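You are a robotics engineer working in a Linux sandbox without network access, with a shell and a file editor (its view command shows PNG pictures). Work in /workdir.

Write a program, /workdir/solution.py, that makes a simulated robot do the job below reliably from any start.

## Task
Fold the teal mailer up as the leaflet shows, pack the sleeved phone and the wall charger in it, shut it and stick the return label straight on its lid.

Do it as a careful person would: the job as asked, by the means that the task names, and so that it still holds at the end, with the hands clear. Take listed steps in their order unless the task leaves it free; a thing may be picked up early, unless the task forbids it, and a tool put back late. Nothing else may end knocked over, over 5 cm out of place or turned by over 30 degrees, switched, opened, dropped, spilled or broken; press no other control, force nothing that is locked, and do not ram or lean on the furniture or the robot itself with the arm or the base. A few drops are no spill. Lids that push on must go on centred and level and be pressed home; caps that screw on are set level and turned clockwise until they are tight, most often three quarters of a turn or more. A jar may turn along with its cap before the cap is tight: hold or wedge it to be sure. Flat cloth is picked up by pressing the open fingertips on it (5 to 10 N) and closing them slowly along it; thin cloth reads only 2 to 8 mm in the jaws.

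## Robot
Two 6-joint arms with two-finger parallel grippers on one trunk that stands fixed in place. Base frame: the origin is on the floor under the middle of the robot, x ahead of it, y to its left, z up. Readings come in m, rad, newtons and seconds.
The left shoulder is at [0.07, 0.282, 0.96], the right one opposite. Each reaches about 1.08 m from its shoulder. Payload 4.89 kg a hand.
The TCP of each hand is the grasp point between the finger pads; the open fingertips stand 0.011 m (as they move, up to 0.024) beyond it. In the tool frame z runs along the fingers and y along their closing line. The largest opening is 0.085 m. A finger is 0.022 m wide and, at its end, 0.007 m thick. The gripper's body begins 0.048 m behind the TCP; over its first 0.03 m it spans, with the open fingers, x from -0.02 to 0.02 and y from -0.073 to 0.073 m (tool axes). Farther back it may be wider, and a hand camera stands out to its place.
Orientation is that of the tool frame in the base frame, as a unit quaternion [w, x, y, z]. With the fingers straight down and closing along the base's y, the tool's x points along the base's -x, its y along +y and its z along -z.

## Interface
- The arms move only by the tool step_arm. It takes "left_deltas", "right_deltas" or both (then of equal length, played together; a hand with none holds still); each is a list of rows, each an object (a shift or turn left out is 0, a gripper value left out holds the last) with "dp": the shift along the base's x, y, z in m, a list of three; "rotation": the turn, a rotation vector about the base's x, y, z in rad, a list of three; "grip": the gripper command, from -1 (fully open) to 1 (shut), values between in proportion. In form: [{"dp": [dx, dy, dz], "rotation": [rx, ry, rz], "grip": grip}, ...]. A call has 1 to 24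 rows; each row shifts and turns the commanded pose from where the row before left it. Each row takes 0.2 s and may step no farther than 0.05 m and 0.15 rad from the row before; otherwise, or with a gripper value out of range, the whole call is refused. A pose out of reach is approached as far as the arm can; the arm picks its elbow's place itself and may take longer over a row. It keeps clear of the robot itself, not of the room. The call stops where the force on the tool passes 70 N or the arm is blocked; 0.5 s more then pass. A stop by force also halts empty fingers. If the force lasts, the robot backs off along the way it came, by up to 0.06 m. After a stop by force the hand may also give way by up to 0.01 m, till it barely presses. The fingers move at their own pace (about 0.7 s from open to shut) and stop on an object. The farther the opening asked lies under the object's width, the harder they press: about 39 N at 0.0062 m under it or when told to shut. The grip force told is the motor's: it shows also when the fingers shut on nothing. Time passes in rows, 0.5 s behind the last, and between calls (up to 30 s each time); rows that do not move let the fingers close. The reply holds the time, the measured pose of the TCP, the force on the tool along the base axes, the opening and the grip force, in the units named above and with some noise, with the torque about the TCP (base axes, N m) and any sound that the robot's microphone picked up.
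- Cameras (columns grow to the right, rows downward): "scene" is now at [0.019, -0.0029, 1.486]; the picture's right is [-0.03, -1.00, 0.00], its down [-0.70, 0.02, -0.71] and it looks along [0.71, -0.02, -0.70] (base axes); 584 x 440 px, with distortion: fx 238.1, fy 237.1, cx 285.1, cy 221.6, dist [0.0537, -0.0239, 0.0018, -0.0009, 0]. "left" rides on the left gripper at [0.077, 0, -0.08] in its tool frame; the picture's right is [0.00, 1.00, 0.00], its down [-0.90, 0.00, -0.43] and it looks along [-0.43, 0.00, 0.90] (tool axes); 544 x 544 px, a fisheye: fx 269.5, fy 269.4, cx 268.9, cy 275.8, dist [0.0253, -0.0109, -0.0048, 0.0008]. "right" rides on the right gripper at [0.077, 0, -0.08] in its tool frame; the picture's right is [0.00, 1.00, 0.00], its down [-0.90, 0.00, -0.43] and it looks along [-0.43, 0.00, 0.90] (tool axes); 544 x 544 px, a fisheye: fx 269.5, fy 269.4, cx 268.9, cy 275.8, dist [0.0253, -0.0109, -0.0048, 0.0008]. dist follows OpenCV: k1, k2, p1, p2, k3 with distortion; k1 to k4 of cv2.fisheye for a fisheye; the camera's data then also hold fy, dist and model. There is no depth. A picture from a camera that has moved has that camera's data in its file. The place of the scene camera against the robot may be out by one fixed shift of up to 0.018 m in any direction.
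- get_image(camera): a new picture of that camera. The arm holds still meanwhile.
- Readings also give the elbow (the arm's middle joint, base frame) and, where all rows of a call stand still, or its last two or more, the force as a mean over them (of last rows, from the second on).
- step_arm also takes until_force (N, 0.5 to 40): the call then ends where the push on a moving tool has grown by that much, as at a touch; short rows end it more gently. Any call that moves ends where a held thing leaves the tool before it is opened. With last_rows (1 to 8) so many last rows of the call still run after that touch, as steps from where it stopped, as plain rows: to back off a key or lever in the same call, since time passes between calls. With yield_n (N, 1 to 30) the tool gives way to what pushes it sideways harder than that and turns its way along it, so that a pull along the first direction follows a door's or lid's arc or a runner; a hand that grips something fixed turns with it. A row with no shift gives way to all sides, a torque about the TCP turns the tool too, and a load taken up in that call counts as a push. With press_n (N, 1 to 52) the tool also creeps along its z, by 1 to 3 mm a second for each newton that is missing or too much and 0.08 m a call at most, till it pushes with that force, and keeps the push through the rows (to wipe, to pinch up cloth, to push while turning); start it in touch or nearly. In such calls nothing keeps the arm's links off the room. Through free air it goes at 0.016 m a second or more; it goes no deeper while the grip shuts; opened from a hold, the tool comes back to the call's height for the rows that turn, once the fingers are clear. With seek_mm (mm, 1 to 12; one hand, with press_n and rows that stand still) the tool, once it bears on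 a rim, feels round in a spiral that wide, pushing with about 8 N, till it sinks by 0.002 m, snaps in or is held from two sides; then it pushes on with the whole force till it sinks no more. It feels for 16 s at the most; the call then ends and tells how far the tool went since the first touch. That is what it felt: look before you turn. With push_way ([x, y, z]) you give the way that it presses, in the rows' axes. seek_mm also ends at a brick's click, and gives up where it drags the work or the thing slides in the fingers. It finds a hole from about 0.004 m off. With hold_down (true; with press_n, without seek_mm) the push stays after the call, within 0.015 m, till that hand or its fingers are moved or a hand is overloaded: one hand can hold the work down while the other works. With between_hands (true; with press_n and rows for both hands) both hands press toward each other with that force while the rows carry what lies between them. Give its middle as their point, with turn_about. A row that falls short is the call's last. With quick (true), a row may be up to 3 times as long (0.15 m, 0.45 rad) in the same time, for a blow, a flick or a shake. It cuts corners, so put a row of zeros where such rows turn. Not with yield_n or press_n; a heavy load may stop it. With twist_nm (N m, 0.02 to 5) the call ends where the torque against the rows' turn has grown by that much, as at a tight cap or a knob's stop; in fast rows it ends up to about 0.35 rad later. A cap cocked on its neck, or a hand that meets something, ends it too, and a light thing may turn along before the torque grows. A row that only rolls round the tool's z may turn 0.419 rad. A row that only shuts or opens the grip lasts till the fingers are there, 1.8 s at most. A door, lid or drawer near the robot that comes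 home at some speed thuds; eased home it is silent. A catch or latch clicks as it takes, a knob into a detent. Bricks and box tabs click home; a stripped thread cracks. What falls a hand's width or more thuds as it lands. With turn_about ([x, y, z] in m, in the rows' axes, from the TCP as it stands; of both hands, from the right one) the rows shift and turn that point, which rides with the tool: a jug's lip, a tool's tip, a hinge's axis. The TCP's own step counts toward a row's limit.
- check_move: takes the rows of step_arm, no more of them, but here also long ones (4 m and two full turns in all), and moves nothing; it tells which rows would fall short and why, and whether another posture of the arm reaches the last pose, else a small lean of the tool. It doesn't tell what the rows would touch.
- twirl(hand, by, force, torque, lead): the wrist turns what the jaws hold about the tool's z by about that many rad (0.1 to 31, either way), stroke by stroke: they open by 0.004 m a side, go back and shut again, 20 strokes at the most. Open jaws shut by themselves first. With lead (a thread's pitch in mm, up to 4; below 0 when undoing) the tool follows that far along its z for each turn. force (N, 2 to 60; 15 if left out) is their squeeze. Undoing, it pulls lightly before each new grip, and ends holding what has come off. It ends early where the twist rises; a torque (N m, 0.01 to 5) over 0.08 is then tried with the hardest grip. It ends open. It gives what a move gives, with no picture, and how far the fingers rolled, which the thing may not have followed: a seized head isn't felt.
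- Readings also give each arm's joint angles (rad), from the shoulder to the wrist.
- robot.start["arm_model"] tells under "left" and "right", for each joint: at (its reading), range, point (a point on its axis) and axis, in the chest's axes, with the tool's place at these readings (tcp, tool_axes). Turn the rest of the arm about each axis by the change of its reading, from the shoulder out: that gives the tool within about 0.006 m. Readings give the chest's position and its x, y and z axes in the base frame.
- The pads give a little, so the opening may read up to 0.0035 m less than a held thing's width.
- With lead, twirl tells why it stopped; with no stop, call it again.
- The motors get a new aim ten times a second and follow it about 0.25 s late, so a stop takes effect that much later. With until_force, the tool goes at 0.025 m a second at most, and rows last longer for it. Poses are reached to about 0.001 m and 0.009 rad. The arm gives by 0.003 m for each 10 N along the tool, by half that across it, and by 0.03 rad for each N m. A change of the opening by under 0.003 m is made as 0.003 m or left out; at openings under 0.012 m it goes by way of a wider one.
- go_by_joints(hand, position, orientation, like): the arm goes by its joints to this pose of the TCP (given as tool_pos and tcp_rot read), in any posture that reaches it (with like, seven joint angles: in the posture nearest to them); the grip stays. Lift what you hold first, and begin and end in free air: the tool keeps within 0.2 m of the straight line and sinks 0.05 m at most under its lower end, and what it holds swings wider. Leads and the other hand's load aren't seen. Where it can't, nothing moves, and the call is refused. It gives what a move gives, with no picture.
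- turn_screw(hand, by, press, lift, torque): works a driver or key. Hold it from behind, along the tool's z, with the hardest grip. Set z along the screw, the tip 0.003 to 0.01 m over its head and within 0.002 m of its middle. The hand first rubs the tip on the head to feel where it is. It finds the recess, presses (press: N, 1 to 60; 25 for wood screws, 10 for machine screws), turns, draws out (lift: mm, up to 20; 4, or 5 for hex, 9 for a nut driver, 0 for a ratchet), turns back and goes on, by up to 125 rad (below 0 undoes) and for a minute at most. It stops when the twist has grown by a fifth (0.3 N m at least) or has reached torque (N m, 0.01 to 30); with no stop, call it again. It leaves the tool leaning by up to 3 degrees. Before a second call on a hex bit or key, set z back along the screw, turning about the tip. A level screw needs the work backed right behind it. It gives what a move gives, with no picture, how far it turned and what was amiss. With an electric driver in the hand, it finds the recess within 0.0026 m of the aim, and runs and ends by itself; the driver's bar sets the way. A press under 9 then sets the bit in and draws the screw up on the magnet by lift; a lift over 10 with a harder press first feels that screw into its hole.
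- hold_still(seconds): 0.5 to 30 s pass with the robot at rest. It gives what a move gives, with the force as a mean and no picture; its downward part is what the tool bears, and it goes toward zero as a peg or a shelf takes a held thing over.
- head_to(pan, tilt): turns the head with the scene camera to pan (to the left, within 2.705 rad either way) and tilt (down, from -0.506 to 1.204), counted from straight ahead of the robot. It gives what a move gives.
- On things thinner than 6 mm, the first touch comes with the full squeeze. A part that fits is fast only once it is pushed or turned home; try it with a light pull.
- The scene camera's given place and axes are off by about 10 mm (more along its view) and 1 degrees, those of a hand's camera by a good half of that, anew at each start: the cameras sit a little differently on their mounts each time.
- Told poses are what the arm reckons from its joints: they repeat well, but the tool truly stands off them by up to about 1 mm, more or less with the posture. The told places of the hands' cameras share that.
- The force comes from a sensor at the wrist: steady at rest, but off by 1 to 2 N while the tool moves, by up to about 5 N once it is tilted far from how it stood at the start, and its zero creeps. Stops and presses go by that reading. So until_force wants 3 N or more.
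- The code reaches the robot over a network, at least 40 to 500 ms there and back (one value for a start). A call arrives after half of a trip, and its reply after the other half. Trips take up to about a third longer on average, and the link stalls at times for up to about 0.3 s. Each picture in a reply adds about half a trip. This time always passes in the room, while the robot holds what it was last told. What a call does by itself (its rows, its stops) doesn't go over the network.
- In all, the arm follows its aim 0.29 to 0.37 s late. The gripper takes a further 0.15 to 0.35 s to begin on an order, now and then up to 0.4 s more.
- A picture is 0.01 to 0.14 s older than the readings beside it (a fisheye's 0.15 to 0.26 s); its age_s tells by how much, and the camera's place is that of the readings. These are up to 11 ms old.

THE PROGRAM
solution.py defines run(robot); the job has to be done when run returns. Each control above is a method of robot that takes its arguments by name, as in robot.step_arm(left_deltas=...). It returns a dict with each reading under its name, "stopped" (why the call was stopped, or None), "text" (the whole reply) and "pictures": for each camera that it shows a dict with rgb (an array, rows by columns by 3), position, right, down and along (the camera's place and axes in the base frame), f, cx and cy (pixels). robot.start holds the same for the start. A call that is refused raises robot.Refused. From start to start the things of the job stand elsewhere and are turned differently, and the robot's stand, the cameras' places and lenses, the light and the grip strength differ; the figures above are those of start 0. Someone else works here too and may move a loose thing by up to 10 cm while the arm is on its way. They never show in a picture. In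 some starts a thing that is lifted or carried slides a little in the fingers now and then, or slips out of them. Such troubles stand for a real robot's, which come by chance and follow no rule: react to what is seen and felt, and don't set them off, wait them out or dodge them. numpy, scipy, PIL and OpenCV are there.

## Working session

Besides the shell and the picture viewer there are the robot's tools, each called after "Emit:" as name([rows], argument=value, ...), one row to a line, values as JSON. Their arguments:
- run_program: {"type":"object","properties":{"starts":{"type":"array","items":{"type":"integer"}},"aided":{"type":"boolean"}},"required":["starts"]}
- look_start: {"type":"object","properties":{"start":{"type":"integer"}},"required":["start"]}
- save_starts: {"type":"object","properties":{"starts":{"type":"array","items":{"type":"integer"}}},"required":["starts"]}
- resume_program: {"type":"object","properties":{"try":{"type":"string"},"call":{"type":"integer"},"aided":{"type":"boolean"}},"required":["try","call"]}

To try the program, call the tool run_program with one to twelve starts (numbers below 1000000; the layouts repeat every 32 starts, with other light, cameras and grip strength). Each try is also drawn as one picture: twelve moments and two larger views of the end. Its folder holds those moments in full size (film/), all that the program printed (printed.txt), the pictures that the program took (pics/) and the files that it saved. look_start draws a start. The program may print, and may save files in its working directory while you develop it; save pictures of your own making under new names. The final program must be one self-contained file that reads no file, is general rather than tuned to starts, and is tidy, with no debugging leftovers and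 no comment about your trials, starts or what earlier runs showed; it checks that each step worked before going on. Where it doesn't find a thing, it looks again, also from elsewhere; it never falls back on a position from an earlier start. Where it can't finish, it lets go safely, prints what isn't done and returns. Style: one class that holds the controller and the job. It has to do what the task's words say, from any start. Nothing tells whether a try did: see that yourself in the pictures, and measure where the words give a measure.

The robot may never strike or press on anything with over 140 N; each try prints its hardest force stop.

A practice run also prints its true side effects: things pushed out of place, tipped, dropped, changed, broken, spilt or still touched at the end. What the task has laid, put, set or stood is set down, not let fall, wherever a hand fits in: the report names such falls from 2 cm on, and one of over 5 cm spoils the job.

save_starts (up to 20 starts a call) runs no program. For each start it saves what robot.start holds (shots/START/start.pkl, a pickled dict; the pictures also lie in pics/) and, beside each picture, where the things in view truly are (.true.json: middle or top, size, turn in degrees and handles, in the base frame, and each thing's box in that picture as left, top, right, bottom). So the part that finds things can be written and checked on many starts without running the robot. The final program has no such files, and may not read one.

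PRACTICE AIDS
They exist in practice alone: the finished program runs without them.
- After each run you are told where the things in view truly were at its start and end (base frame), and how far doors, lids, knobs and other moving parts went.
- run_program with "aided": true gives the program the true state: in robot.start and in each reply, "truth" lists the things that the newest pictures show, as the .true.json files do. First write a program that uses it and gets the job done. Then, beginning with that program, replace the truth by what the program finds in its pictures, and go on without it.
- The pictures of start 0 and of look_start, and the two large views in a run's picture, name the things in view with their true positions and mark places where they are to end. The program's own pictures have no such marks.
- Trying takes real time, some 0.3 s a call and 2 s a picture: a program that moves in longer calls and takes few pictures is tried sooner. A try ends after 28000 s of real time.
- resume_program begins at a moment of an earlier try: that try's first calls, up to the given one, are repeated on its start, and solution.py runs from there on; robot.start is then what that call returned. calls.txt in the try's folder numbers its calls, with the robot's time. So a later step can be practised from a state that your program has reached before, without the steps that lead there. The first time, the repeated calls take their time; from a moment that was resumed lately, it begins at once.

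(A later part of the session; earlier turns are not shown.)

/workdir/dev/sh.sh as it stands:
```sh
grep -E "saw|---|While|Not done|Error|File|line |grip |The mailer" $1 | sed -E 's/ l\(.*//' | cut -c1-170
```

Emit:
run_program(starts=[34,43,52,59,47], aided=true)

```text
start 34: the program ran to its end; ended at 601 s after 289 calls; force stops 1, the hardest at 83 N; side effects: none; picture: runs/044_start34/film.png
truly, at the start (base frame, m): teal mailer middle [0.666, -0.273, 0.741], turned -97.0 degrees; sleeved phone middle [0.918, 0.081, 0.748], turned -174.0 degrees; teal mailer inside top [0.67, -0.274, 0.743], turned -97.0 degrees; wall charger middle [0.864, -0.115, 0.751], turned -73.0 degrees; return label middle [0.833, -0.007, 0.793], turned -101.0 degrees; teal mailer right outer wall middle [0.652, -0.39, 0.741], turned to -0.0 degrees (shut 90.0, open 0.0); teal mailer right wall top middle [0.649, -0.422, 0.741], turned to 0.0 degrees (shut 90.0, open 0.0); teal mailer right back ear middle [0.733, -0.39, 0.741], turned to 0.0 degrees (shut 90.0, open 0.0); teal mailer right inner wall middle [0.645, -0.454, 0.741], turned to 0.0 degrees (shut 90.0, open 0.0); orange silicone pad middle [0.657, 0.223, 0.753], turned -90.0 degrees; teal mailer right front ear middle [0.574, -0.371, 0.741], turned to -0.0 degrees (shut 90.0, open 0.0); teal mailer back wall middle [0.747, -0.283, 0.741], turned to -0.0 degrees (shut 90.0, open 0.0); teal mailer right lid wing middle [0.815, -0.39, 0.741], turned to 0.0 degrees (shut 90.0, open 0.0); teal mailer front wall middle [0.585, -0.264, 0.741], turned to -0.0 degrees (shut 90.0, open 0.0); teal mailer lid middle [0.826, -0.292, 0.741], turned to -0.0 degrees (shut 90.0, open 0.0); brass thumb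 nut middle [0.667, 0.324, 0.748], turned -90.0 degrees
truly, at the end (base frame, m): return label middle [0.649, -0.258, 0.799], turned -98.0 degrees; teal mailer left wall top middle [0.664, -0.154, 0.799], turned to 90.9 degrees (shut 90.0, open 0.0); teal mailer right wall top middle [0.639, -0.323, 0.799], turned to 92.7 degrees (shut 90.0, open 0.0); teal mailer left lid wing middle [0.663, -0.165, 0.776], turned to 96.8 degrees (shut 90.0, open 0.0); teal mailer right lid wing middle [0.642, -0.312, 0.776], turned to 96.8 degrees (shut 90.0, open 0.0); teal mailer left outer wall middle [0.664, -0.151, 0.771], turned to 89.5 degrees (shut 90.0, open 0.0); teal mailer right outer wall middle [0.639, -0.326, 0.771], turned to 89.5 degrees (shut 90.0, open 0.0); teal mailer left inner wall middle [0.663, -0.158, 0.771], turned to 88.4 degrees (shut 90.0, open 0.0); teal mailer right inner wall middle [0.64, -0.319, 0.771], turned to 86.6 degrees (shut 90.0, open 0.0); teal mailer lid middle [0.652, -0.239, 0.797], turned to 91.5 degrees (shut 90.0, open 0.0); teal mailer front wall middle [0.599, -0.231, 0.77], turned to 89.3 degrees (shut 90.0, open 0.0); teal mailer tuck flap middle [0.602, -0.231, 0.769], turned to 88.1 degrees (shut 90.0, open 0.0); teal mailer back wall middle [0.703, -0.246, 0.771], turned to 91.1 degrees (shut 90.0, open 0.0); steel label block middle [0.85, -0.01, 0.766], turned -101.0 degrees; orange silicone pad middle [0.657, 0.223, 0.753], turned -90.0 degrees; pressure plate middle [0.745, 0.223, 0.755], turned -90.0 degrees
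truly, parts that move: teal mailer right outer wall turns from 90 (shut) to 0 (open) degrees: -0 at the start, -0 to 93 on the way, 89.5 at the end; teal mailer right wall top turns from 90 (shut) to 0 (open) degrees: 0 at the start, 0 to 95 on the way, 92.7 at the end; teal mailer right back ear turns from 90 (shut) to 0 (open) degrees: 0 at the start, -44.3 to 154 on the way, 89.5 at the end; teal mailer right inner wall turns from 90 (shut) to 0 (open) degrees: 0 at the start, 0 to 109.6 on the way, 86.6 at the end; teal mailer right front ear turns from 90 (shut) to 0 (open) degrees: -0 at the start, -73.8 to 160.8 on the way, 89.5 at the end; teal mailer back wall turns from 90 (shut) to 0 (open) degrees: -0 at the start, -0.4 to 155 on the way, 91.1 at the end; teal mailer right lid wing turns from 90 (shut) to 0 (open) degrees: 0 at the start, 0 to 172 on the way, 96.8 at the end; teal mailer front wall turns from 90 (shut) to 0 (open) degrees: -0 at the start, -0.5 to 159.7 on the way, 89.3 at the end
The mailer is folded, packed, shut and labelled.

start 43: the program ran to its end; ended at 613 s after 283 calls; force stops 0; side effects: none; picture: runs/044_start43/film.png
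truly, at the start (base frame, m): teal mailer middle [0.8, -0.21, 0.741], turned 43.0 degrees; sleeved phone middle [0.742, 0.06, 0.748], turned -107.0 degrees; teal mailer inside top [0.798, -0.207, 0.743], turned 43.0 degrees; wall charger middle [1.011, 0.003, 0.751], turned -74.0 degrees; return label middle [0.865, 0.062, 0.793], turned -61.0 degrees; teal mailer left inner wall middle [0.668, -0.334, 0.741], turned to 0.0 degrees (shut 90.0, open 0.0); teal mailer left wall top middle [0.691, -0.312, 0.741], turned to 0.0 degrees (shut 90.0, open 0.0); teal mailer left outer wall middle [0.715, -0.29, 0.741], turned to -0.0 degrees (shut 90.0, open 0.0); teal mailer left back ear middle [0.667, -0.225, 0.741], turned to 0.0 degrees (shut 90.0, open 0.0); teal mailer left front ear middle [0.777, -0.342, 0.741], turned to -0.0 degrees (shut 90.0, open 0.0); orange silicone pad middle [0.707, 0.273, 0.753], turned -90.0 degrees; teal mailer left lid wing middle [0.618, -0.159, 0.741], turned to 0.0 degrees (shut 90.0, open 0.0); brass thumb nut middle [0.717, 0.374, 0.748], turned -90.0 degrees; teal mailer back wall middle [0.745, -0.15, 0.741], turned to -0.0 degrees (shut 90.0, open 0.0); pressure plate middle [0.795, 0.273, 0.755], turned -90.0 degrees; teal mailer front wall middle [0.856, -0.269, 0.741], turned to 0.0 degrees (shut 90.0, open 0.0)
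truly, at the end (base frame, m): return label middle [0.699, -0.213, 0.799], turned -91.0 degrees; teal mailer left wall top middle [0.701, -0.106, 0.799], turned to 92.9 degrees (shut 90.0, open 0.0); teal mailer right wall top middle [0.696, -0.277, 0.799], turned to 93.3 degrees (shut 90.0, open 0.0); teal mailer left lid wing middle [0.702, -0.117, 0.776], turned to 97.6 degrees (shut 90.0, open 0.0); teal mailer right lid wing middle [0.698, -0.266, 0.776], turned to 97.3 degrees (shut 90.0, open 0.0); teal mailer left outer wall middle [0.702, -0.103, 0.771], turned to 89.5 degrees (shut 90.0, open 0.0); teal mailer right outer wall middle [0.696, -0.28, 0.771], turned to 89.5 degrees (shut 90.0, open 0.0); teal mailer left inner wall middle [0.701, -0.11, 0.771], turned to 86.4 degrees (shut 90.0, open 0.0); teal mailer right inner wall middle [0.696, -0.273, 0.771], turned to 86.0 degrees (shut 90.0, open 0.0); teal mailer lid middle [0.699, -0.192, 0.797], turned to 91.5 degrees (shut 90.0, open 0.0); teal mailer front wall middle [0.646, -0.19, 0.77], turned to 89.3 degrees (shut 90.0, open 0.0); teal mailer back wall middle [0.751, -0.193, 0.771], turned to 91.1 degrees (shut 90.0, open 0.0); steel label block middle [0.88, 0.07, 0.766], turned -61.0 degrees; orange silicone pad middle [0.707, 0.273, 0.753], turned -90.0 degrees
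truly, parts that move: teal mailer left inner wall turns from 90 (shut) to 0 (open) degrees: 0 at the start, 0 to 109.7 on the way, 86.4 at the end; teal mailer left wall top turns from 90 (shut) to 0 (open) degrees: 0 at the start, -0.3 to 99.3 on the way, 92.9 at the end; teal mailer left outer wall turns from 90 (shut) to 0 (open) degrees: -0 at the start, -0.1 to 90.4 on the way, 89.5 at the end; teal mailer left back ear turns from 90 (shut) to 0 (open) degrees: 0 at the start, -45.4 to 155.7 on the way, 89.5 at the end; teal mailer left front ear turns from 90 (shut) to 0 (open) degrees: -0 at the start, -75.5 to 163.8 on the way, 89.5 at the end; teal mailer left lid wing turns from 90 (shut) to 0 (open) degrees: 0 at the start, 0 to 172 on the way, 97.6 at the end; teal mailer back wall turns from 90 (shut) to 0 (open) degrees: -0 at the start, -0.3 to 155.3 on the way, 91.1 at the end; teal mailer front wall turns from 90 (shut) to 0 (open) degrees: 0 at the start, -0.5 to 160.3 on the way, 89.3 at the end
The mailer is folded, packed, shut and labelled.

start 52: the program ran to its end; ended at 688 s after 313 calls; force stops 0; side effects: rp phone was dropped, not set down; sleeved phone was let fall 7 cm into its place; picture: runs/044_start52/film.png
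truly, at the start (base frame, m): teal mailer middle [0.769, -0.251, 0.741], turned -98.0 degrees; sleeved phone middle [0.815, 0.067, 0.748], turned -31.0 degrees; teal mailer inside top [0.773, -0.251, 0.743], turned -98.0 degrees; wall charger middle [0.989, 0.163, 0.751], turned -1.0 degrees; return label middle [0.971, 0.078, 0.793], turned -99.0 degrees; orange silicone pad middle [0.757, 0.273, 0.753], turned -90.0 degrees; brass thumb nut middle [0.767, 0.374, 0.748], turned -90.0 degrees; teal mailer right front ear middle [0.675, -0.347, 0.741], turned to -0.0 degrees (shut 90.0, open 0.0); pressure plate middle [0.845, 0.273, 0.755], turned -90.0 degrees; teal mailer front wall middle [0.689, -0.24, 0.741], turned to -0.0 degrees (shut 90.0, open 0.0); brass thumb nut middle [0.767, 0.428, 0.748], turned -90.0 degrees; grey press parts mat middle [0.861, 0.273, 0.745], turned -90.0 degrees; teal mailer right outer wall middle [0.753, -0.367, 0.741], turned to -0.0 degrees (shut 90.0, open 0.0); teal mailer right wall top middle [0.749, -0.399, 0.741], turned to 0.0 degrees (shut 90.0, open 0.0); red clamp bar middle [0.925, 0.273, 0.755], turned -90.0 degrees; teal mailer right inner wall middle [0.745, -0.431, 0.741], turned to 0.0 degrees (shut 90.0, open 0.0)
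truly, at the end (base frame, m): teal mailer middle [0.697, -0.028, 0.741], turned 161.0 degrees; sleeved phone middle [0.707, -0.041, 0.751], turned 167.0 degrees; teal mailer inside top [0.695, -0.032, 0.743], turned 161.0 degrees; wall charger middle [0.717, -0.053, 0.771], turned -97.0 degrees; return label middle [0.971, 0.078, 0.793], turned -99.0 degrees; teal mailer tuck flap middle [0.685, -0.062, 0.912], turned to 67.8 degrees (shut 90.0, open 0.0); teal mailer left lid wing middle [0.755, -0.085, 0.852], turned to 98.1 degrees (shut 90.0, open 0.0); teal mailer left wall top middle [0.777, -0.056, 0.799], turned to 93.3 degrees (shut 90.0, open 0.0); teal mailer lid middle [0.679, -0.081, 0.85], turned to -2.9 degrees (shut 90.0, open 0.0); teal mailer left outer wall middle [0.78, -0.057, 0.771], turned to 89.5 degrees (shut 90.0, open 0.0); teal mailer left inner wall middle [0.774, -0.054, 0.771], turned to 86.0 degrees (shut 90.0, open 0.0); teal mailer right lid wing middle [0.6, -0.035, 0.852], turned to 56.3 degrees (shut 90.0, open 0.0); teal mailer front wall middle [0.714, 0.022, 0.77], turned to 89.5 degrees (shut 90.0, open 0.0); teal mailer back wall middle [0.68, -0.078, 0.771], turned to 89.6 degrees (shut 90.0, open 0.0); teal mailer right wall top middle [0.616, 0.0, 0.799], turned to 94.2 degrees (shut 90.0, open 0.0); teal mailer right inner wall middle [0.62, -0.002, 0.771], turned to 85.1 degrees (shut 90.0, open 0.0)
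truly, parts that move: teal mailer right front ear turns from 90 (shut) to 0 (open) degrees: -0 at the start, -75.4 to 160.2 on the way, 89.4 at the end; teal mailer front wall turns from 90 (shut) to 0 (open) degrees: -0 at the start, -0.6 to 160.2 on the way, 89.5 at the end; teal mailer right outer wall turns from 90 (shut) to 0 (open) degrees: -0 at the start, -0 to 91.8 on the way, 89.5 at the end; teal mailer right wall top turns from 90 (shut) to 0 (open) degrees: 0 at the start, 0 to 95.8 on the way, 94.2 at the end; teal mailer right inner wall turns from 90 (shut) to 0 (open) degrees: 0 at the start, 0 to 109 on the way, 85.1 at the end; teal mailer right back ear turns from 90 (shut) to 0 (open) degrees: 0 at the start, -38.1 to 156.4 on the way, 89.5 at the end; teal mailer left inner wall turns from 90 (shut) to 0 (open) degrees: 0 at the start, 0 to 109.3 on the way, 86 at the end; teal mailer left wall top turns from 90 (shut) to 0 (open) degrees: 0 at the start, -0.2 to 99.3 on the way, 93.3 at the end
Not done: shut the lid; lay the label on the lid; press the label on straight

start 59: the program ran to its end; ended at 567 s after 276 calls; force stops 0; side effects: none; picture: runs/044_start59/film.png
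truly, at the start (base frame, m): teal mailer middle [0.749, -0.097, 0.741], turned -77.0 degrees; sleeved phone middle [0.729, 0.244, 0.748], turned -13.0 degrees; teal mailer inside top [0.753, -0.096, 0.743], turned -77.0 degrees; wall charger middle [1.044, 0.226, 0.751], turned -71.0 degrees; return label middle [0.876, 0.149, 0.793], turned -62.0 degrees; teal mailer right front ear middle [0.696, -0.22, 0.741], turned to -0.0 degrees (shut 90.0, open 0.0); teal mailer front wall middle [0.67, -0.116, 0.741], turned to 0.0 degrees (shut 90.0, open 0.0); teal mailer right outer wall middle [0.776, -0.212, 0.741], turned to -0.0 degrees (shut 90.0, open 0.0); teal mailer right wall top middle [0.783, -0.243, 0.741], turned to 0.0 degrees (shut 90.0, open 0.0); teal mailer right inner wall middle [0.79, -0.274, 0.741], turned to 0.0 degrees (shut 90.0, open 0.0); teal mailer right back ear middle [0.852, -0.184, 0.741], turned to 0.0 degrees (shut 90.0, open 0.0); teal mailer left front ear middle [0.647, -0.01, 0.741], turned to -0.0 degrees (shut 90.0, open 0.0); teal mailer back wall middle [0.829, -0.079, 0.741], turned to -0.0 degrees (shut 90.0, open 0.0); teal mailer left outer wall middle [0.723, 0.017, 0.741], turned to -0.0 degrees (shut 90.0, open 0.0); orange silicone pad middle [0.707, 0.423, 0.753], turned -90.0 degrees; teal mailer left inner wall middle [0.708, 0.08, 0.741], turned to 0.0 degrees (shut 90.0, open 0.0)
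truly, at the end (base frame, m): return label middle [0.699, -0.139, 0.799], turned -91.0 degrees; teal mailer left wall top middle [0.699, -0.034, 0.799], turned to 93.1 degrees (shut 90.0, open 0.0); teal mailer right wall top middle [0.696, -0.205, 0.799], turned to 92.7 degrees (shut 90.0, open 0.0); teal mailer left lid wing middle [0.7, -0.045, 0.776], turned to 96.6 degrees (shut 90.0, open 0.0); teal mailer right lid wing middle [0.697, -0.194, 0.776], turned to 96.5 degrees (shut 90.0, open 0.0); teal mailer left outer wall middle [0.699, -0.031, 0.771], turned to 89.5 degrees (shut 90.0, open 0.0); teal mailer left inner wall middle [0.699, -0.038, 0.771], turned to 86.2 degrees (shut 90.0, open 0.0); teal mailer right outer wall middle [0.696, -0.208, 0.771], turned to 89.5 degrees (shut 90.0, open 0.0); teal mailer lid middle [0.698, -0.12, 0.797], turned to 91.5 degrees (shut 90.0, open 0.0); teal mailer right inner wall middle [0.696, -0.201, 0.771], turned to 86.6 degrees (shut 90.0, open 0.0); teal mailer front wall middle [0.644, -0.119, 0.77], turned to 89.3 degrees (shut 90.0, open 0.0); teal mailer tuck flap middle [0.647, -0.119, 0.769], turned to 88.0 degrees (shut 90.0, open 0.0); teal mailer back wall middle [0.749, -0.121, 0.771], turned to 91.1 degrees (shut 90.0, open 0.0); steel label block middle [0.891, 0.158, 0.766], turned -62.0 degrees
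truly, parts that move: teal mailer right front ear turns from 90 (shut) to 0 (open) degrees: -0 at the start, -75 to 158.6 on the way, 89.4 at the end; teal mailer front wall turns from 90 (shut) to 0 (open) degrees: 0 at the start, -0.7 to 160.1 on the way, 89.3 at the end; teal mailer right outer wall turns from 90 (shut) to 0 (open) degrees: -0 at the start, -0 to 92.5 on the way, 89.5 at the end; teal mailer right wall top turns from 90 (shut) to 0 (open) degrees: 0 at the start, 0 to 94.2 on the way, 92.7 at the end; teal mailer right inner wall turns from 90 (shut) to 0 (open) degrees: 0 at the start, 0 to 109.3 on the way, 86.6 at the end; teal mailer right back ear turns from 90 (shut) to 0 (open) degrees: 0 at the start, -38.6 to 156 on the way, 89.5 at the end; teal mailer left front ear turns from 90 (shut) to 0 (open) degrees: -0 at the start, -75 to 161.9 on the way, 89.5 at the end; teal mailer back wall turns from 90 (shut) to 0 (open) degrees: -0 at the start, -0.4 to 152.8 on the way, 91.1 at the end
The mailer is folded, packed, shut and labelled.

start 47: the program ran to its end; ended at 639 s after 303 calls; force stops 0; side effects: rp phone was dropped, not set down; sleeved phone was let fall 6 cm into its place; picture: runs/044_start47/film.png
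truly, at the start (base frame, m): teal mailer middle [0.889, -0.292, 0.741], turned 62.0 degrees; sleeved phone middle [0.807, 0.095, 0.748], turned 100.0 degrees; teal mailer inside top [0.885, -0.29, 0.743], turned 62.0 degrees; wall charger middle [0.954, 0.2, 0.751], turned -15.0 degrees; return label middle [0.926, 0.067, 0.793], turned -98.0 degrees; orange silicone pad middle [0.807, 0.323, 0.753], turned -90.0 degrees; teal mailer left lid wing middle [0.7, -0.301, 0.741], turned to 0.0 degrees (shut 90.0, open 0.0); teal mailer left back ear middle [0.767, -0.349, 0.741], turned to 0.0 degrees (shut 90.0, open 0.0); brass thumb nut middle [0.817, 0.424, 0.748], turned -90.0 degrees; pressure plate middle [0.895, 0.323, 0.755], turned -90.0 degrees; teal mailer tuck flap middle [0.68, -0.179, 0.741], turned to -0.0 degrees (shut 90.0, open 0.0); teal mailer left inner wall middle [0.803, -0.451, 0.741], turned to 0.0 degrees (shut 90.0, open 0.0); teal mailer lid middle [0.747, -0.215, 0.741], turned to -0.0 degrees (shut 90.0, open 0.0); teal mailer left wall top middle [0.818, -0.424, 0.741], turned to 0.0 degrees (shut 90.0, open 0.0); grey press parts mat middle [0.911, 0.323, 0.745], turned -90.0 degrees; brass thumb nut middle [0.817, 0.478, 0.748], turned -90.0 degrees
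truly, at the end (base frame, m): return label middle [0.825, -0.176, 0.799], turned -96.0 degrees; teal mailer right wall top middle [0.819, -0.242, 0.799], turned to 92.9 degrees (shut 90.0, open 0.0); teal mailer left wall top middle [0.835, -0.073, 0.799], turned to 92.7 degrees (shut 90.0, open 0.0); teal mailer right lid wing middle [0.821, -0.232, 0.776], turned to 95.5 degrees (shut 90.0, open 0.0); teal mailer left lid wing middle [0.835, -0.081, 0.776], turned to 89.8 degrees (shut 90.0, open 0.0); teal mailer left front ear middle [0.805, -0.07, 0.769], turned to 89.5 degrees (shut 90.0, open 0.0); teal mailer right outer wall middle [0.818, -0.246, 0.771], turned to 89.5 degrees (shut 90.0, open 0.0); teal mailer right inner wall middle [0.819, -0.238, 0.771], turned to 86.4 degrees (shut 90.0, open 0.0); teal mailer left outer wall middle [0.835, -0.069, 0.771], turned to 89.5 degrees (shut 90.0, open 0.0); teal mailer lid middle [0.827, -0.158, 0.797], turned to 91.5 degrees (shut 90.0, open 0.0); teal mailer left inner wall middle [0.834, -0.076, 0.771], turned to 86.5 degrees (shut 90.0, open 0.0); teal mailer front wall middle [0.774, -0.152, 0.77], turned to 89.3 degrees (shut 90.0, open 0.0); teal mailer tuck flap middle [0.777, -0.153, 0.769], turned to 88.0 degrees (shut 90.0, open 0.0); teal mailer back wall middle [0.878, -0.162, 0.771], turned to 91.1 degrees (shut 90.0, open 0.0); steel label block middle [0.943, 0.064, 0.766], turned -98.0 degrees; orange silicone pad middle [0.807, 0.323, 0.753], turned -90.0 degrees
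truly, parts that move: teal mailer left lid wing turns from 90 (shut) to 0 (open) degrees: 0 at the start, 0 to 172 on the way, 89.8 at the end; teal mailer left back ear turns from 90 (shut) to 0 (open) degrees: 0 at the start, -36.3 to 154.7 on the way, 89.5 at the end; teal mailer tuck flap turns from 90 (shut) to 0 (open) degrees: -0 at the start, -0 to 112.1 on the way, 88 at the end; teal mailer left inner wall turns from 90 (shut) to 0 (open) degrees: 0 at the start, 0 to 108.8 on the way, 86.5 at the end; teal mailer lid turns from 90 (shut) to 0 (open) degrees: -0 at the start, -51.8 to 91.5 on the way, 91.5 at the end; teal mailer left wall top turns from 90 (shut) to 0 (open) degrees: 0 at the start, -0.2 to 99.4 on the way, 92.7 at the end; teal mailer left outer wall turns from 90 (shut) to 0 (open) degrees: -0 at the start, -0 to 90.4 on the way, 89.5 at the end; teal mailer left front ear turns from 90 (shut) to 0 (open) degrees: -0 at the start, -73.3 to 162.5 on the way, 89.5 at the end
The mailer is folded, packed, shut and labelled.
```

```bash
cd /workdir && wc -l src/*.py && for s in 47 52; do echo == $s; sh dev/sh.sh runs/044_start$s/log.txt; done
```

```text
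   95 src/a_head.py
   78 src/b_card.py
  308 src/b_vision.py
  175 src/c_motion.py
  105 src/c_views.py
   90 src/d_align.py
  313 src/e_fold.py
  225 src/f_pack.py
  120 src/g_label.py
   90 src/z_dev.py
 1599 total
== 47
  0.0 #0 --- find the blank:  box(889 -292 y62 t0)
      saw survey q0.99 [lrlrlr] err [0.5 1.1] -0.1  front -0.2 right 3.0 shot1
 20.1 #14 --- find the phone, the label and the charger:  box(-1 -1 y0 t0)
      saw phone q0.86 [l] err [-2.5 -0.1] 0.5 shot2
      saw label q1.00 [l] err [ 1.7 -0.8] 0.5
      saw charger q1.00 [l] err [-1.7 -2.4] 1.4
 25.7 #17 --- fold the back wall up:  box(-1 -1 y0 t0)
      saw mailer q0.99 [lr] err [0.5 0.9] -0.0  shot3
      saw mailer q0.08 [lr] err [-21.6   7.4] -21.0  shot4
      saw mailer q0.99 [lr] err [-0.4  0.6] -0.2 
      saw mailer q0.10 [lr] err [-31.4  11.3] -24.1  shot5
      saw mailer q0.99 [lr] err [-0.   1.1] 0.8 
      saw mailer q0.99 [lr] err [0.1 0. ] 0.5  shot6
      saw mailer q0.99 [lr] err [-0.5  0.4] 0.4  shot7
 90.5 #57 --- fold the back wall up:  box(1 0 y0 t0)
      saw mailer q0.99 [lr] err [ 0.6 -0.5] 0.3  shot8
      saw mailer q0.90 [r] err [-0.4  1. ] 0.3 back 84(83) shot9
140.3 #75 --- fold the front wall up: lBE=-17 B=83 rBE=-17 box(0 -1 y-0 t0)
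      saw mailer q0.83 [lr] err [ 0.3 -0.3] -0.1  shot10
      saw mailer q0.93 [l] err [ 1.4 -0.7] 0.9 front 90(88) shot11
168.6 #87 --- fold the left ears in: lFE=-37 F=88 rFE=-37 box(-1 2 y-1 t0)
      saw mailer q0.88 [l] err [ 1.8 -1.7] 0.6 front 79(79) back 76(76) left front ear 90(92) left back ear 86(86) shot12
193.2 #95 --- fold the right ears in: lFE=92 box(-1 2 y-1 t0)
      saw mailer q0.64 [lr] err [0.6 0.1] 0.3  shot13
      saw mailer q0.79 [r] err [-2.1  1.5] 0.3 front 81(80) back 76(76) right front ear 90(90) right back ear 86(88) shot14
227.8 #108 --- raise the right wall: rFE=90 box(1 -1 y-0 t0)
      saw mailer q0.80 [r] err [-1.8  0.8] 0.5 right outer 51(50) right top 44(35) right inner 12(23) shot15
249.2 #115 --- stand the walls upright: rBE=88 rFE=90 rO=50 rT=35 rI=23 box(2 -0 y-0 t0)
      saw mailer q0.95 [r] err [-1.5  1. ] 0.7 front 89(88) back 84(84) shot16
264.2 #121 --- lock the right wall: F=88 box(2 -1 y-1 t0)
      saw mailer q0.93 [r] err [-1.7  0.3] 0.8 right outer 90(90) shot17
290.3 #131 --- raise the left wall: rBE=89 rFE=89 rT=93 box(2 0 y-1 t0)
      saw mailer q0.79 [lr] err [ 0.5 -0.4] 0.4  shot18
      saw mailer q0.87 [l] err [0.2 0.2] 0.4 left outer 50(90) left top 60(98) left inner 15(1) shot19
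320.2 #143 --- lock the left wall: lI=1 box(-0 0 y-0 t0)
      saw mailer q0.90 [l] err [ 0.4 -0.3] 0.4 left outer 93(90) shot20
346.3 #153 --- fold the tuck flap: lT=93 lFE=89 box(-0 1 y-0 t0)
      saw mailer q0.83 [lr] err [0.9 0.4] 0.2  shot21
      saw mailer q0.89 [r] err [-1.8  1.2] 0.2 lid -24(-25) flap 49(48) shot22
371.9 #165 --- fold the right wing: lBE=89 Tuck=48 Lid=-25 lFE=89 B=89 box(2 -1 y-0 t0)
      saw mailer q0.49 [lr] err [ 0.3 -3.1] -2.4 lid -8(-3) right wing 121(72) shot23
      saw mailer q0.45 [lr] err [-0.6  2.8] 3.4 lid -23(-3) right wing 89(72)
      saw mailer q0.38 [lr] err [1.1 3.5] 4.4 lid -34(-3) right wing 89(72)
While trying to fold the right wing: the mailer is not where or as it should be
390.8 #173 --- fold the right wing: Tuck=41 Lid=-3 rW=72 B=89 box(-13 5 y13 t0)
      saw mailer q0.52 [lr] err [ 0.4 -2.2] -1.9 lid -8(-3) shot24
      saw mailer q0.77 [lr] err [ 0.7 -1. ] 0.4 lid -16(-15) right wing 96(96) shot25
421.5 #186 --- fold the left wing: Lid=-15 rW=96 B=89 box(-1 1 y-0 t0)
      saw mailer q0.76 [lr] err [ 0.6 -0.8] 0.3 lid -17(-15) shot26
      saw mailer q0.73 [lr] err [ 0.6 -0.5] -0.3 lid -19(-17) left wing 95(98) shot27
450.4 #199 --- draw the mailer onto the table: lW=98 Lid=-17 B=89 box(-1 1 y0 t0)
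      saw mailer q0.74 [lr] err [1.3 0. ] -0.0 lid -19(-17) shot28
      saw mailer q0.79 [lr] err [-0.4 -0.6] -0.2 lid -16(-14) shot29
467.2 #209 --- pack the phone: lW=97 Tuck=42 Lid=-14 lFE=90 B=90 rBE=90 rFE=90 box(0 1 y0 t0)
      saw phone q0.86 [l] err [-2.8 -0.2] 0.3 shot30
      saw label q1.00 [l] err [ 1.8 -0.6] 0.3
      saw charger q1.00 [l] err [-1.5 -2.5] 1.5
471.7 #212 grip phone margin 38 lean 14 gap 83:  box(0 1 y0 t0)
      saw phone q0.88 [l] err [0.6 0.6] 0.6 shot31
      saw mailer q0.92 [r] err [-2.2  0.8] 1.0  shot32
      saw mailer q0.17 [lr] err [ -2.1 -17.1] 11.8 lid -12(-3) shot33
      saw mailer q0.56 [lr] err [ 0.2 -0.5] 0.1 lid -19(-3)
      saw phone q0.60 [lr] err [-0.1  1.4] 0.8
501.3 #232 --- pack the charger: lW=98 Lid=-3 rBE=89 rFE=89 box(-0 1 y-0 t0) phone(-10 8 11 y-167 t0)
      saw label q1.00 [l] err [ 1.8 -0.7] 0.3 shot34
      saw charger q1.00 [l] err [-1.8 -2.3] 1.4
506.2 #235 grip charger margin 36 lean 12 gap 60: B=89 box(-0 1 y-0 t0)
      saw charger q0.95 [l] err [-1.9 -2. ] 0.5 shot35
      saw mailer q0.76 [r] err [-1.9  0.6] 0.4  shot36
      saw mailer q0.75 [lr] err [-1.  -0.7] -0.0 lid -6(-3) shot37
      saw charger q0.82 [lr] err [-1.7 -0.1] 0.5
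533.9 #253 --- lower the lid:  box(1 1 y0 t0)
      saw mailer q0.79 [lr] err [-0.3 -0.7] -0.1 lid -7(-3) shot38
      saw mailer q0.81 [r] err [-1.7  1. ] 0.3 lid 36(34) shot39
557.4 #264 --- shut the lid: Lid=34 B=91 box(1 -0 y-0 t0)
      saw mailer q0.80 [lr] err [-0.9 -1. ] 0.3 lid 97(84) shot40
578.5 #272 --- lay the label on the lid: lW=99 Tuck=95 Lid=84 lFE=89 box(1 1 y-0 t0) phone(-10 8 11 y-168 t0) charg(-14 8 31 y92 t0)
      saw label q1.00 [l] err [ 1.8 -0.6] 0.5 shot41
      saw label q0.94 [l] err [ 0.9 -2.8] -0.1 shot42
      saw mailer q0.74 [r] err [-1.5 -0.9] 0.6  shot43
      saw held label q0.99 [r] [-2.7  0.2 -0.1]
617.7 #291 --- press the label on straight: lW=97 Tuck=95 Lid=84 box(1 1 y1 t0) phone(-9 8 11 y-169 t0) charg(-14 7 31 y91 t0) label(20 2 67 y-0 t5)
      saw mailer q0.80 [lr] err [-0.8 -0.7] -0.5 lid 91(92) shot44
      saw label q0.78 [lr] err [ 1.2 -1.3] 2.0
The mailer is folded, packed, shut and labelled.
== 52
  0.0 #0 --- find the blank:  box(769 -251 y-98 t0)
      saw survey q0.99 [lrlrlr] err [-0.5  0.1] 0.6  front -0.9 right 3.4 shot1
 22.0 #14 --- find the phone, the label and the charger:  box(0 -0 y-1 t0)
      saw phone q0.96 [l] err [ 1.5 -1.7] 0.7 shot2
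      saw label q1.00 [l] err [ 0.8 -1.1] 0.5
      saw charger q1.00 [l] err [-2.4 -1.2] 0.7
 28.3 #17 --- fold the back wall up:  box(0 -0 y-1 t0)
      saw mailer q0.99 [lr] err [-0.4  0.1] 0.6  shot3
      saw mailer q0.99 [lr] err [ 0.1 -0.8] 0.8  shot4
      saw mailer q0.99 [lr] err [ 0.6 -0. ] 0.0  shot5
      saw mailer q0.88 [r] err [-1.4  0.4] 0.2 back 84(84) shot6
107.8 #51 --- fold the front wall up: rBE=-20 B=84 lBE=-20 box(1 -0 y-0 t0)
      saw mailer q0.81 [lr] err [-0.  -0.1] -0.2  shot7
      saw mailer q0.93 [l] err [ 1.6 -0.8] 0.6 front 89(89) shot8
138.2 #63 --- fold the left ears in: rFE=-39 F=89 lFE=-39 box(-1 1 y-1 t0)
      saw mailer q0.90 [l] err [ 1.5 -1.3] 0.6 front 82(81) back 77(76) left front ear 90(93) left back ear 86(86) shot9
163.9 #71 --- fold the right ears in: F=81 lFE=93 box(-1 1 y-1 t0)
      saw mailer q0.85 [lr] err [ 0.2 -0.6] 0.4  shot10
      saw mailer q0.94 [r] err [-2.4 -0.2] 0.6 front 74(80) back 77(77) right front ear 90(91) right back ear 86(87) shot11
200.8 #84 --- raise the right wall: rFE=91 F=80 box(2 0 y-1 t0)
      saw mailer q0.90 [r] err [-2.9 -1.3] 0.5 right outer 50(50) right top 60(36) right inner 15(22) shot12
223.3 #91 --- stand the walls upright: rFE=91 rO=50 rT=36 rI=22 rBE=87 box(2 1 y-0 t0)
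      saw mailer q0.90 [r] err [-3.  -0.6] 0.4 front 89(90) back 85(85) shot13
239.4 #97 --- lock the right wall: F=90 box(3 1 y-0 t0)
      saw mailer q0.91 [r] err [-2.   0.8] 0.7 right outer 89(90) shot14
267.2 #108 --- raise the left wall: rFE=89 rT=94 box(2 0 y-1 t0)
      saw mailer q0.87 [lr] err [ 0.1 -0.8] 0.5  shot15
      saw mailer q0.90 [l] err [ 0.5 -0.5] 0.4 left outer 51(90) left top 60(99) left inner 15(1) shot16
299.9 #120 --- lock the left wall: lI=1 box(-0 1 y-0 t0)
      saw mailer q0.91 [l] err [ 0.8 -0.1] 0.3 left outer 92(90) shot17
325.9 #130 --- fold the tuck flap: lFE=89 box(-1 0 y-0 t0)
      saw mailer q0.83 [lr] err [ 0.1 -0.7] -0.0  shot18
      saw mailer q0.95 [r] err [-2.4  1. ] 0.2 lid -24(-26) flap 50(50) shot19
353.4 #142 --- fold the right wing: F=90 lFE=89 B=89 lBE=89 Lid=-26 Tuck=50 box(2 -1 y-0 t0)
      saw mailer q0.52 [lr] err [ 0.7 -3.4] -1.9 lid -6(-0) right wing 120(71) shot20
373.4 #150 --- fold the left wing: rW=71 B=89 Lid=0 Tuck=41 box(-1 3 y2 t0)
      saw mailer q0.67 [lr] err [-1.1 -1.3] -0.5 lid -4(-0) shot21
      saw mailer q0.70 [lr] err [ 1.1 -1.1] 0.7 lid -19(-16) left wing 94(98) shot22
405.5 #163 --- draw the mailer onto the table: B=89 lW=98 Lid=-16 box(-1 1 y-1 t0)
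      saw mailer q0.65 [lr] err [ 1.3 -1. ] 0.7 lid -19(-16) shot23
      saw mailer q0.66 [lr] err [-1.  -1.4] -0.1 lid -16(-13) shot24
422.5 #173 --- pack the phone: rFE=90 rBE=90 lFE=90 B=90 Lid=-13 box(1 1 y0 t0)
      saw phone q0.94 [l] err [ 1.2 -1.7] 0.7 shot25
      saw label q1.00 [l] err [ 0.7 -1.5] 0.7
      saw charger q1.00 [l] err [-2.8 -1.2] 0.3
427.7 #176 grip phone margin 39 lean 14 gap 83:  box(1 1 y0 t0)
      saw phone q0.67 [l] err [ 1.1 -1.7] 0.1 shot26
      saw mailer q0.77 [r] err [-3.1 -0.1] 1.0  shot27
      saw mailer q0.18 [lr] err [ -4.4 -16.1] 10.7 lid -14(-3) shot28
      saw mailer q0.66 [lr] err [1.3 0.1] 0.6 lid -23(-3)
      saw phone q0.53 [lr] err [ 0.1 -1.6] 0.1
461.4 #196 --- pack the charger: rFE=89 rBE=89 lW=98 Lid=-3 box(-1 -0 y-1 t0)
      saw label q1.00 [l] err [ 0.9 -1.5] 0.7 shot29
      saw charger q1.00 [l] err [-2.7 -1.2] 0.2
467.1 #199 grip charger margin -2 lean 12 gap 50:  box(-1 -0 y-1 t0)
      saw charger q0.97 [l] err [-1.9 -2.2] 0.4 shot30
480.5 #206 grip charger margin 20 lean 0 gap 60:  box(-1 -0 y-1 t0)
      saw charger q0.95 [l] err [-1.8 -1.6] 0.4 shot31
      saw mailer q0.70 [r] err [-3.1 -0. ] 0.7  shot32
      saw mailer q0.58 [lr] err [-1.1 -1. ] -0.0 lid -1(-3) shot33
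      saw charger q0.86 [lr] err [-1.1  1. ] 0.7
516.9 #226 --- lower the lid: B=89 Lid=-3 Tuck=65 box(1 1 y0 t0) phone(-14 4 11 y1 t0) charg(-25 10 31 y96 t0)
      saw mailer q0.57 [lr] err [-0.9 -0.7] -0.4 lid 2(-3) shot34
      saw mailer q0.02 [r] err [-8.9 30.1] 23.3 lid 33(4) shot35
      saw mailer q0.36 [r] err [-1.7  6.1] -6.3 lid 31(4)
      saw mailer q0.43 [r] err [-2.1  7.8] -8.1 lid 34(4)
While trying to lower the lid: the mailer is not where or as it should be
546.3 #238 --- lower the lid:  box(-4 -33 y-23 t0)
      saw mailer q0.08 [lr] err [-8.3 26.7] 23.6 lid 24(4) shot36
      saw mailer q0.65 [lr] err [ 1.2 -1.7] 0.1 lid 9(4)
      saw mailer q0.07 [r] err [-5.6 26.9] 23.5 lid 27(3) shot37
      saw mailer q0.41 [r] err [-0.1  7.8] -7.1 lid 33(3)
      saw mailer q0.41 [r] err [-0.8  6.5] -5.9 lid 31(3)
While trying to lower the lid: the mailer is not where or as it should be
576.6 #250 --- lower the lid:  box(-6 -30 y-22 t0)
      saw mailer q0.08 [lr] err [-3.5 24.9] 23.3 lid 23(3) shot38
      saw mailer q0.73 [lr] err [1.8 0.4] -0.2 lid 8(3)
      saw mailer q0.07 [r] err [-10.4  44.5] 26.1 lid 37(4) shot39
      saw mailer q0.51 [r] err [-8.1 -8. ] -1.1 lid 20(4)
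601.1 #261 --- lower the lid: lFE=90 Lid=4 box(8 8 y1 t0)
      saw mailer q0.04 [r] err [-19.1  42.6] 29.8 lid 40(4) shot40
      saw mailer q0.45 [r] err [-0.  -1.9] 0.4 lid 38(4)
      saw mailer q0.51 [r] err [-0.1 -1.8] 0.1 lid 36(4)
616.9 #267 --- shut the lid: Lid=4 box(0 2 y-0 t0)
      saw mailer q0.53 [lr] err [1.5 2.1] 0.3 lid 29(26) shot41
631.7 #276 --- shut the lid: rW=58 Tuck=115 box(-1 -2 y-0 t0)
      saw mailer q0.49 [lr] err [1.4 2. ] 0.2 lid 26(26) shot42
      saw mailer q0.32 [lr] err [-1.3 -8.4] 2.1 lid 33(26)
      saw mailer q0.43 [lr] err [ 1.4 -5. ] 0.3 lid 25(26)
While trying to shut the lid: the mailer is not where or as it should be
649.5 #284 --- shut the lid: rW=56 Lid=4 Tuck=68 box(-1 -1 y-0 t0) charg(-28 16 31 y101 t0)
      saw mailer q0.75 [lr] err [0.7 2.1] 0.4 lid 8(4) shot43
      saw mailer q0.74 [lr] err [1.5 1.5] 0.3 lid 1(-2) shot44
666.8 #298 --- shut the lid: B=90 Lid=-2 Tuck=68 box(-1 -2 y-0 t0)
      saw mailer q0.73 [lr] err [1.5 1.6] 0.3 lid 1(-2) shot45
      saw mailer q0.74 [lr] err [1.3 1.8] 0.4 lid -0(-3) shot46
Not done: shut the lid; lay the label on the lid; press the label on straight
```

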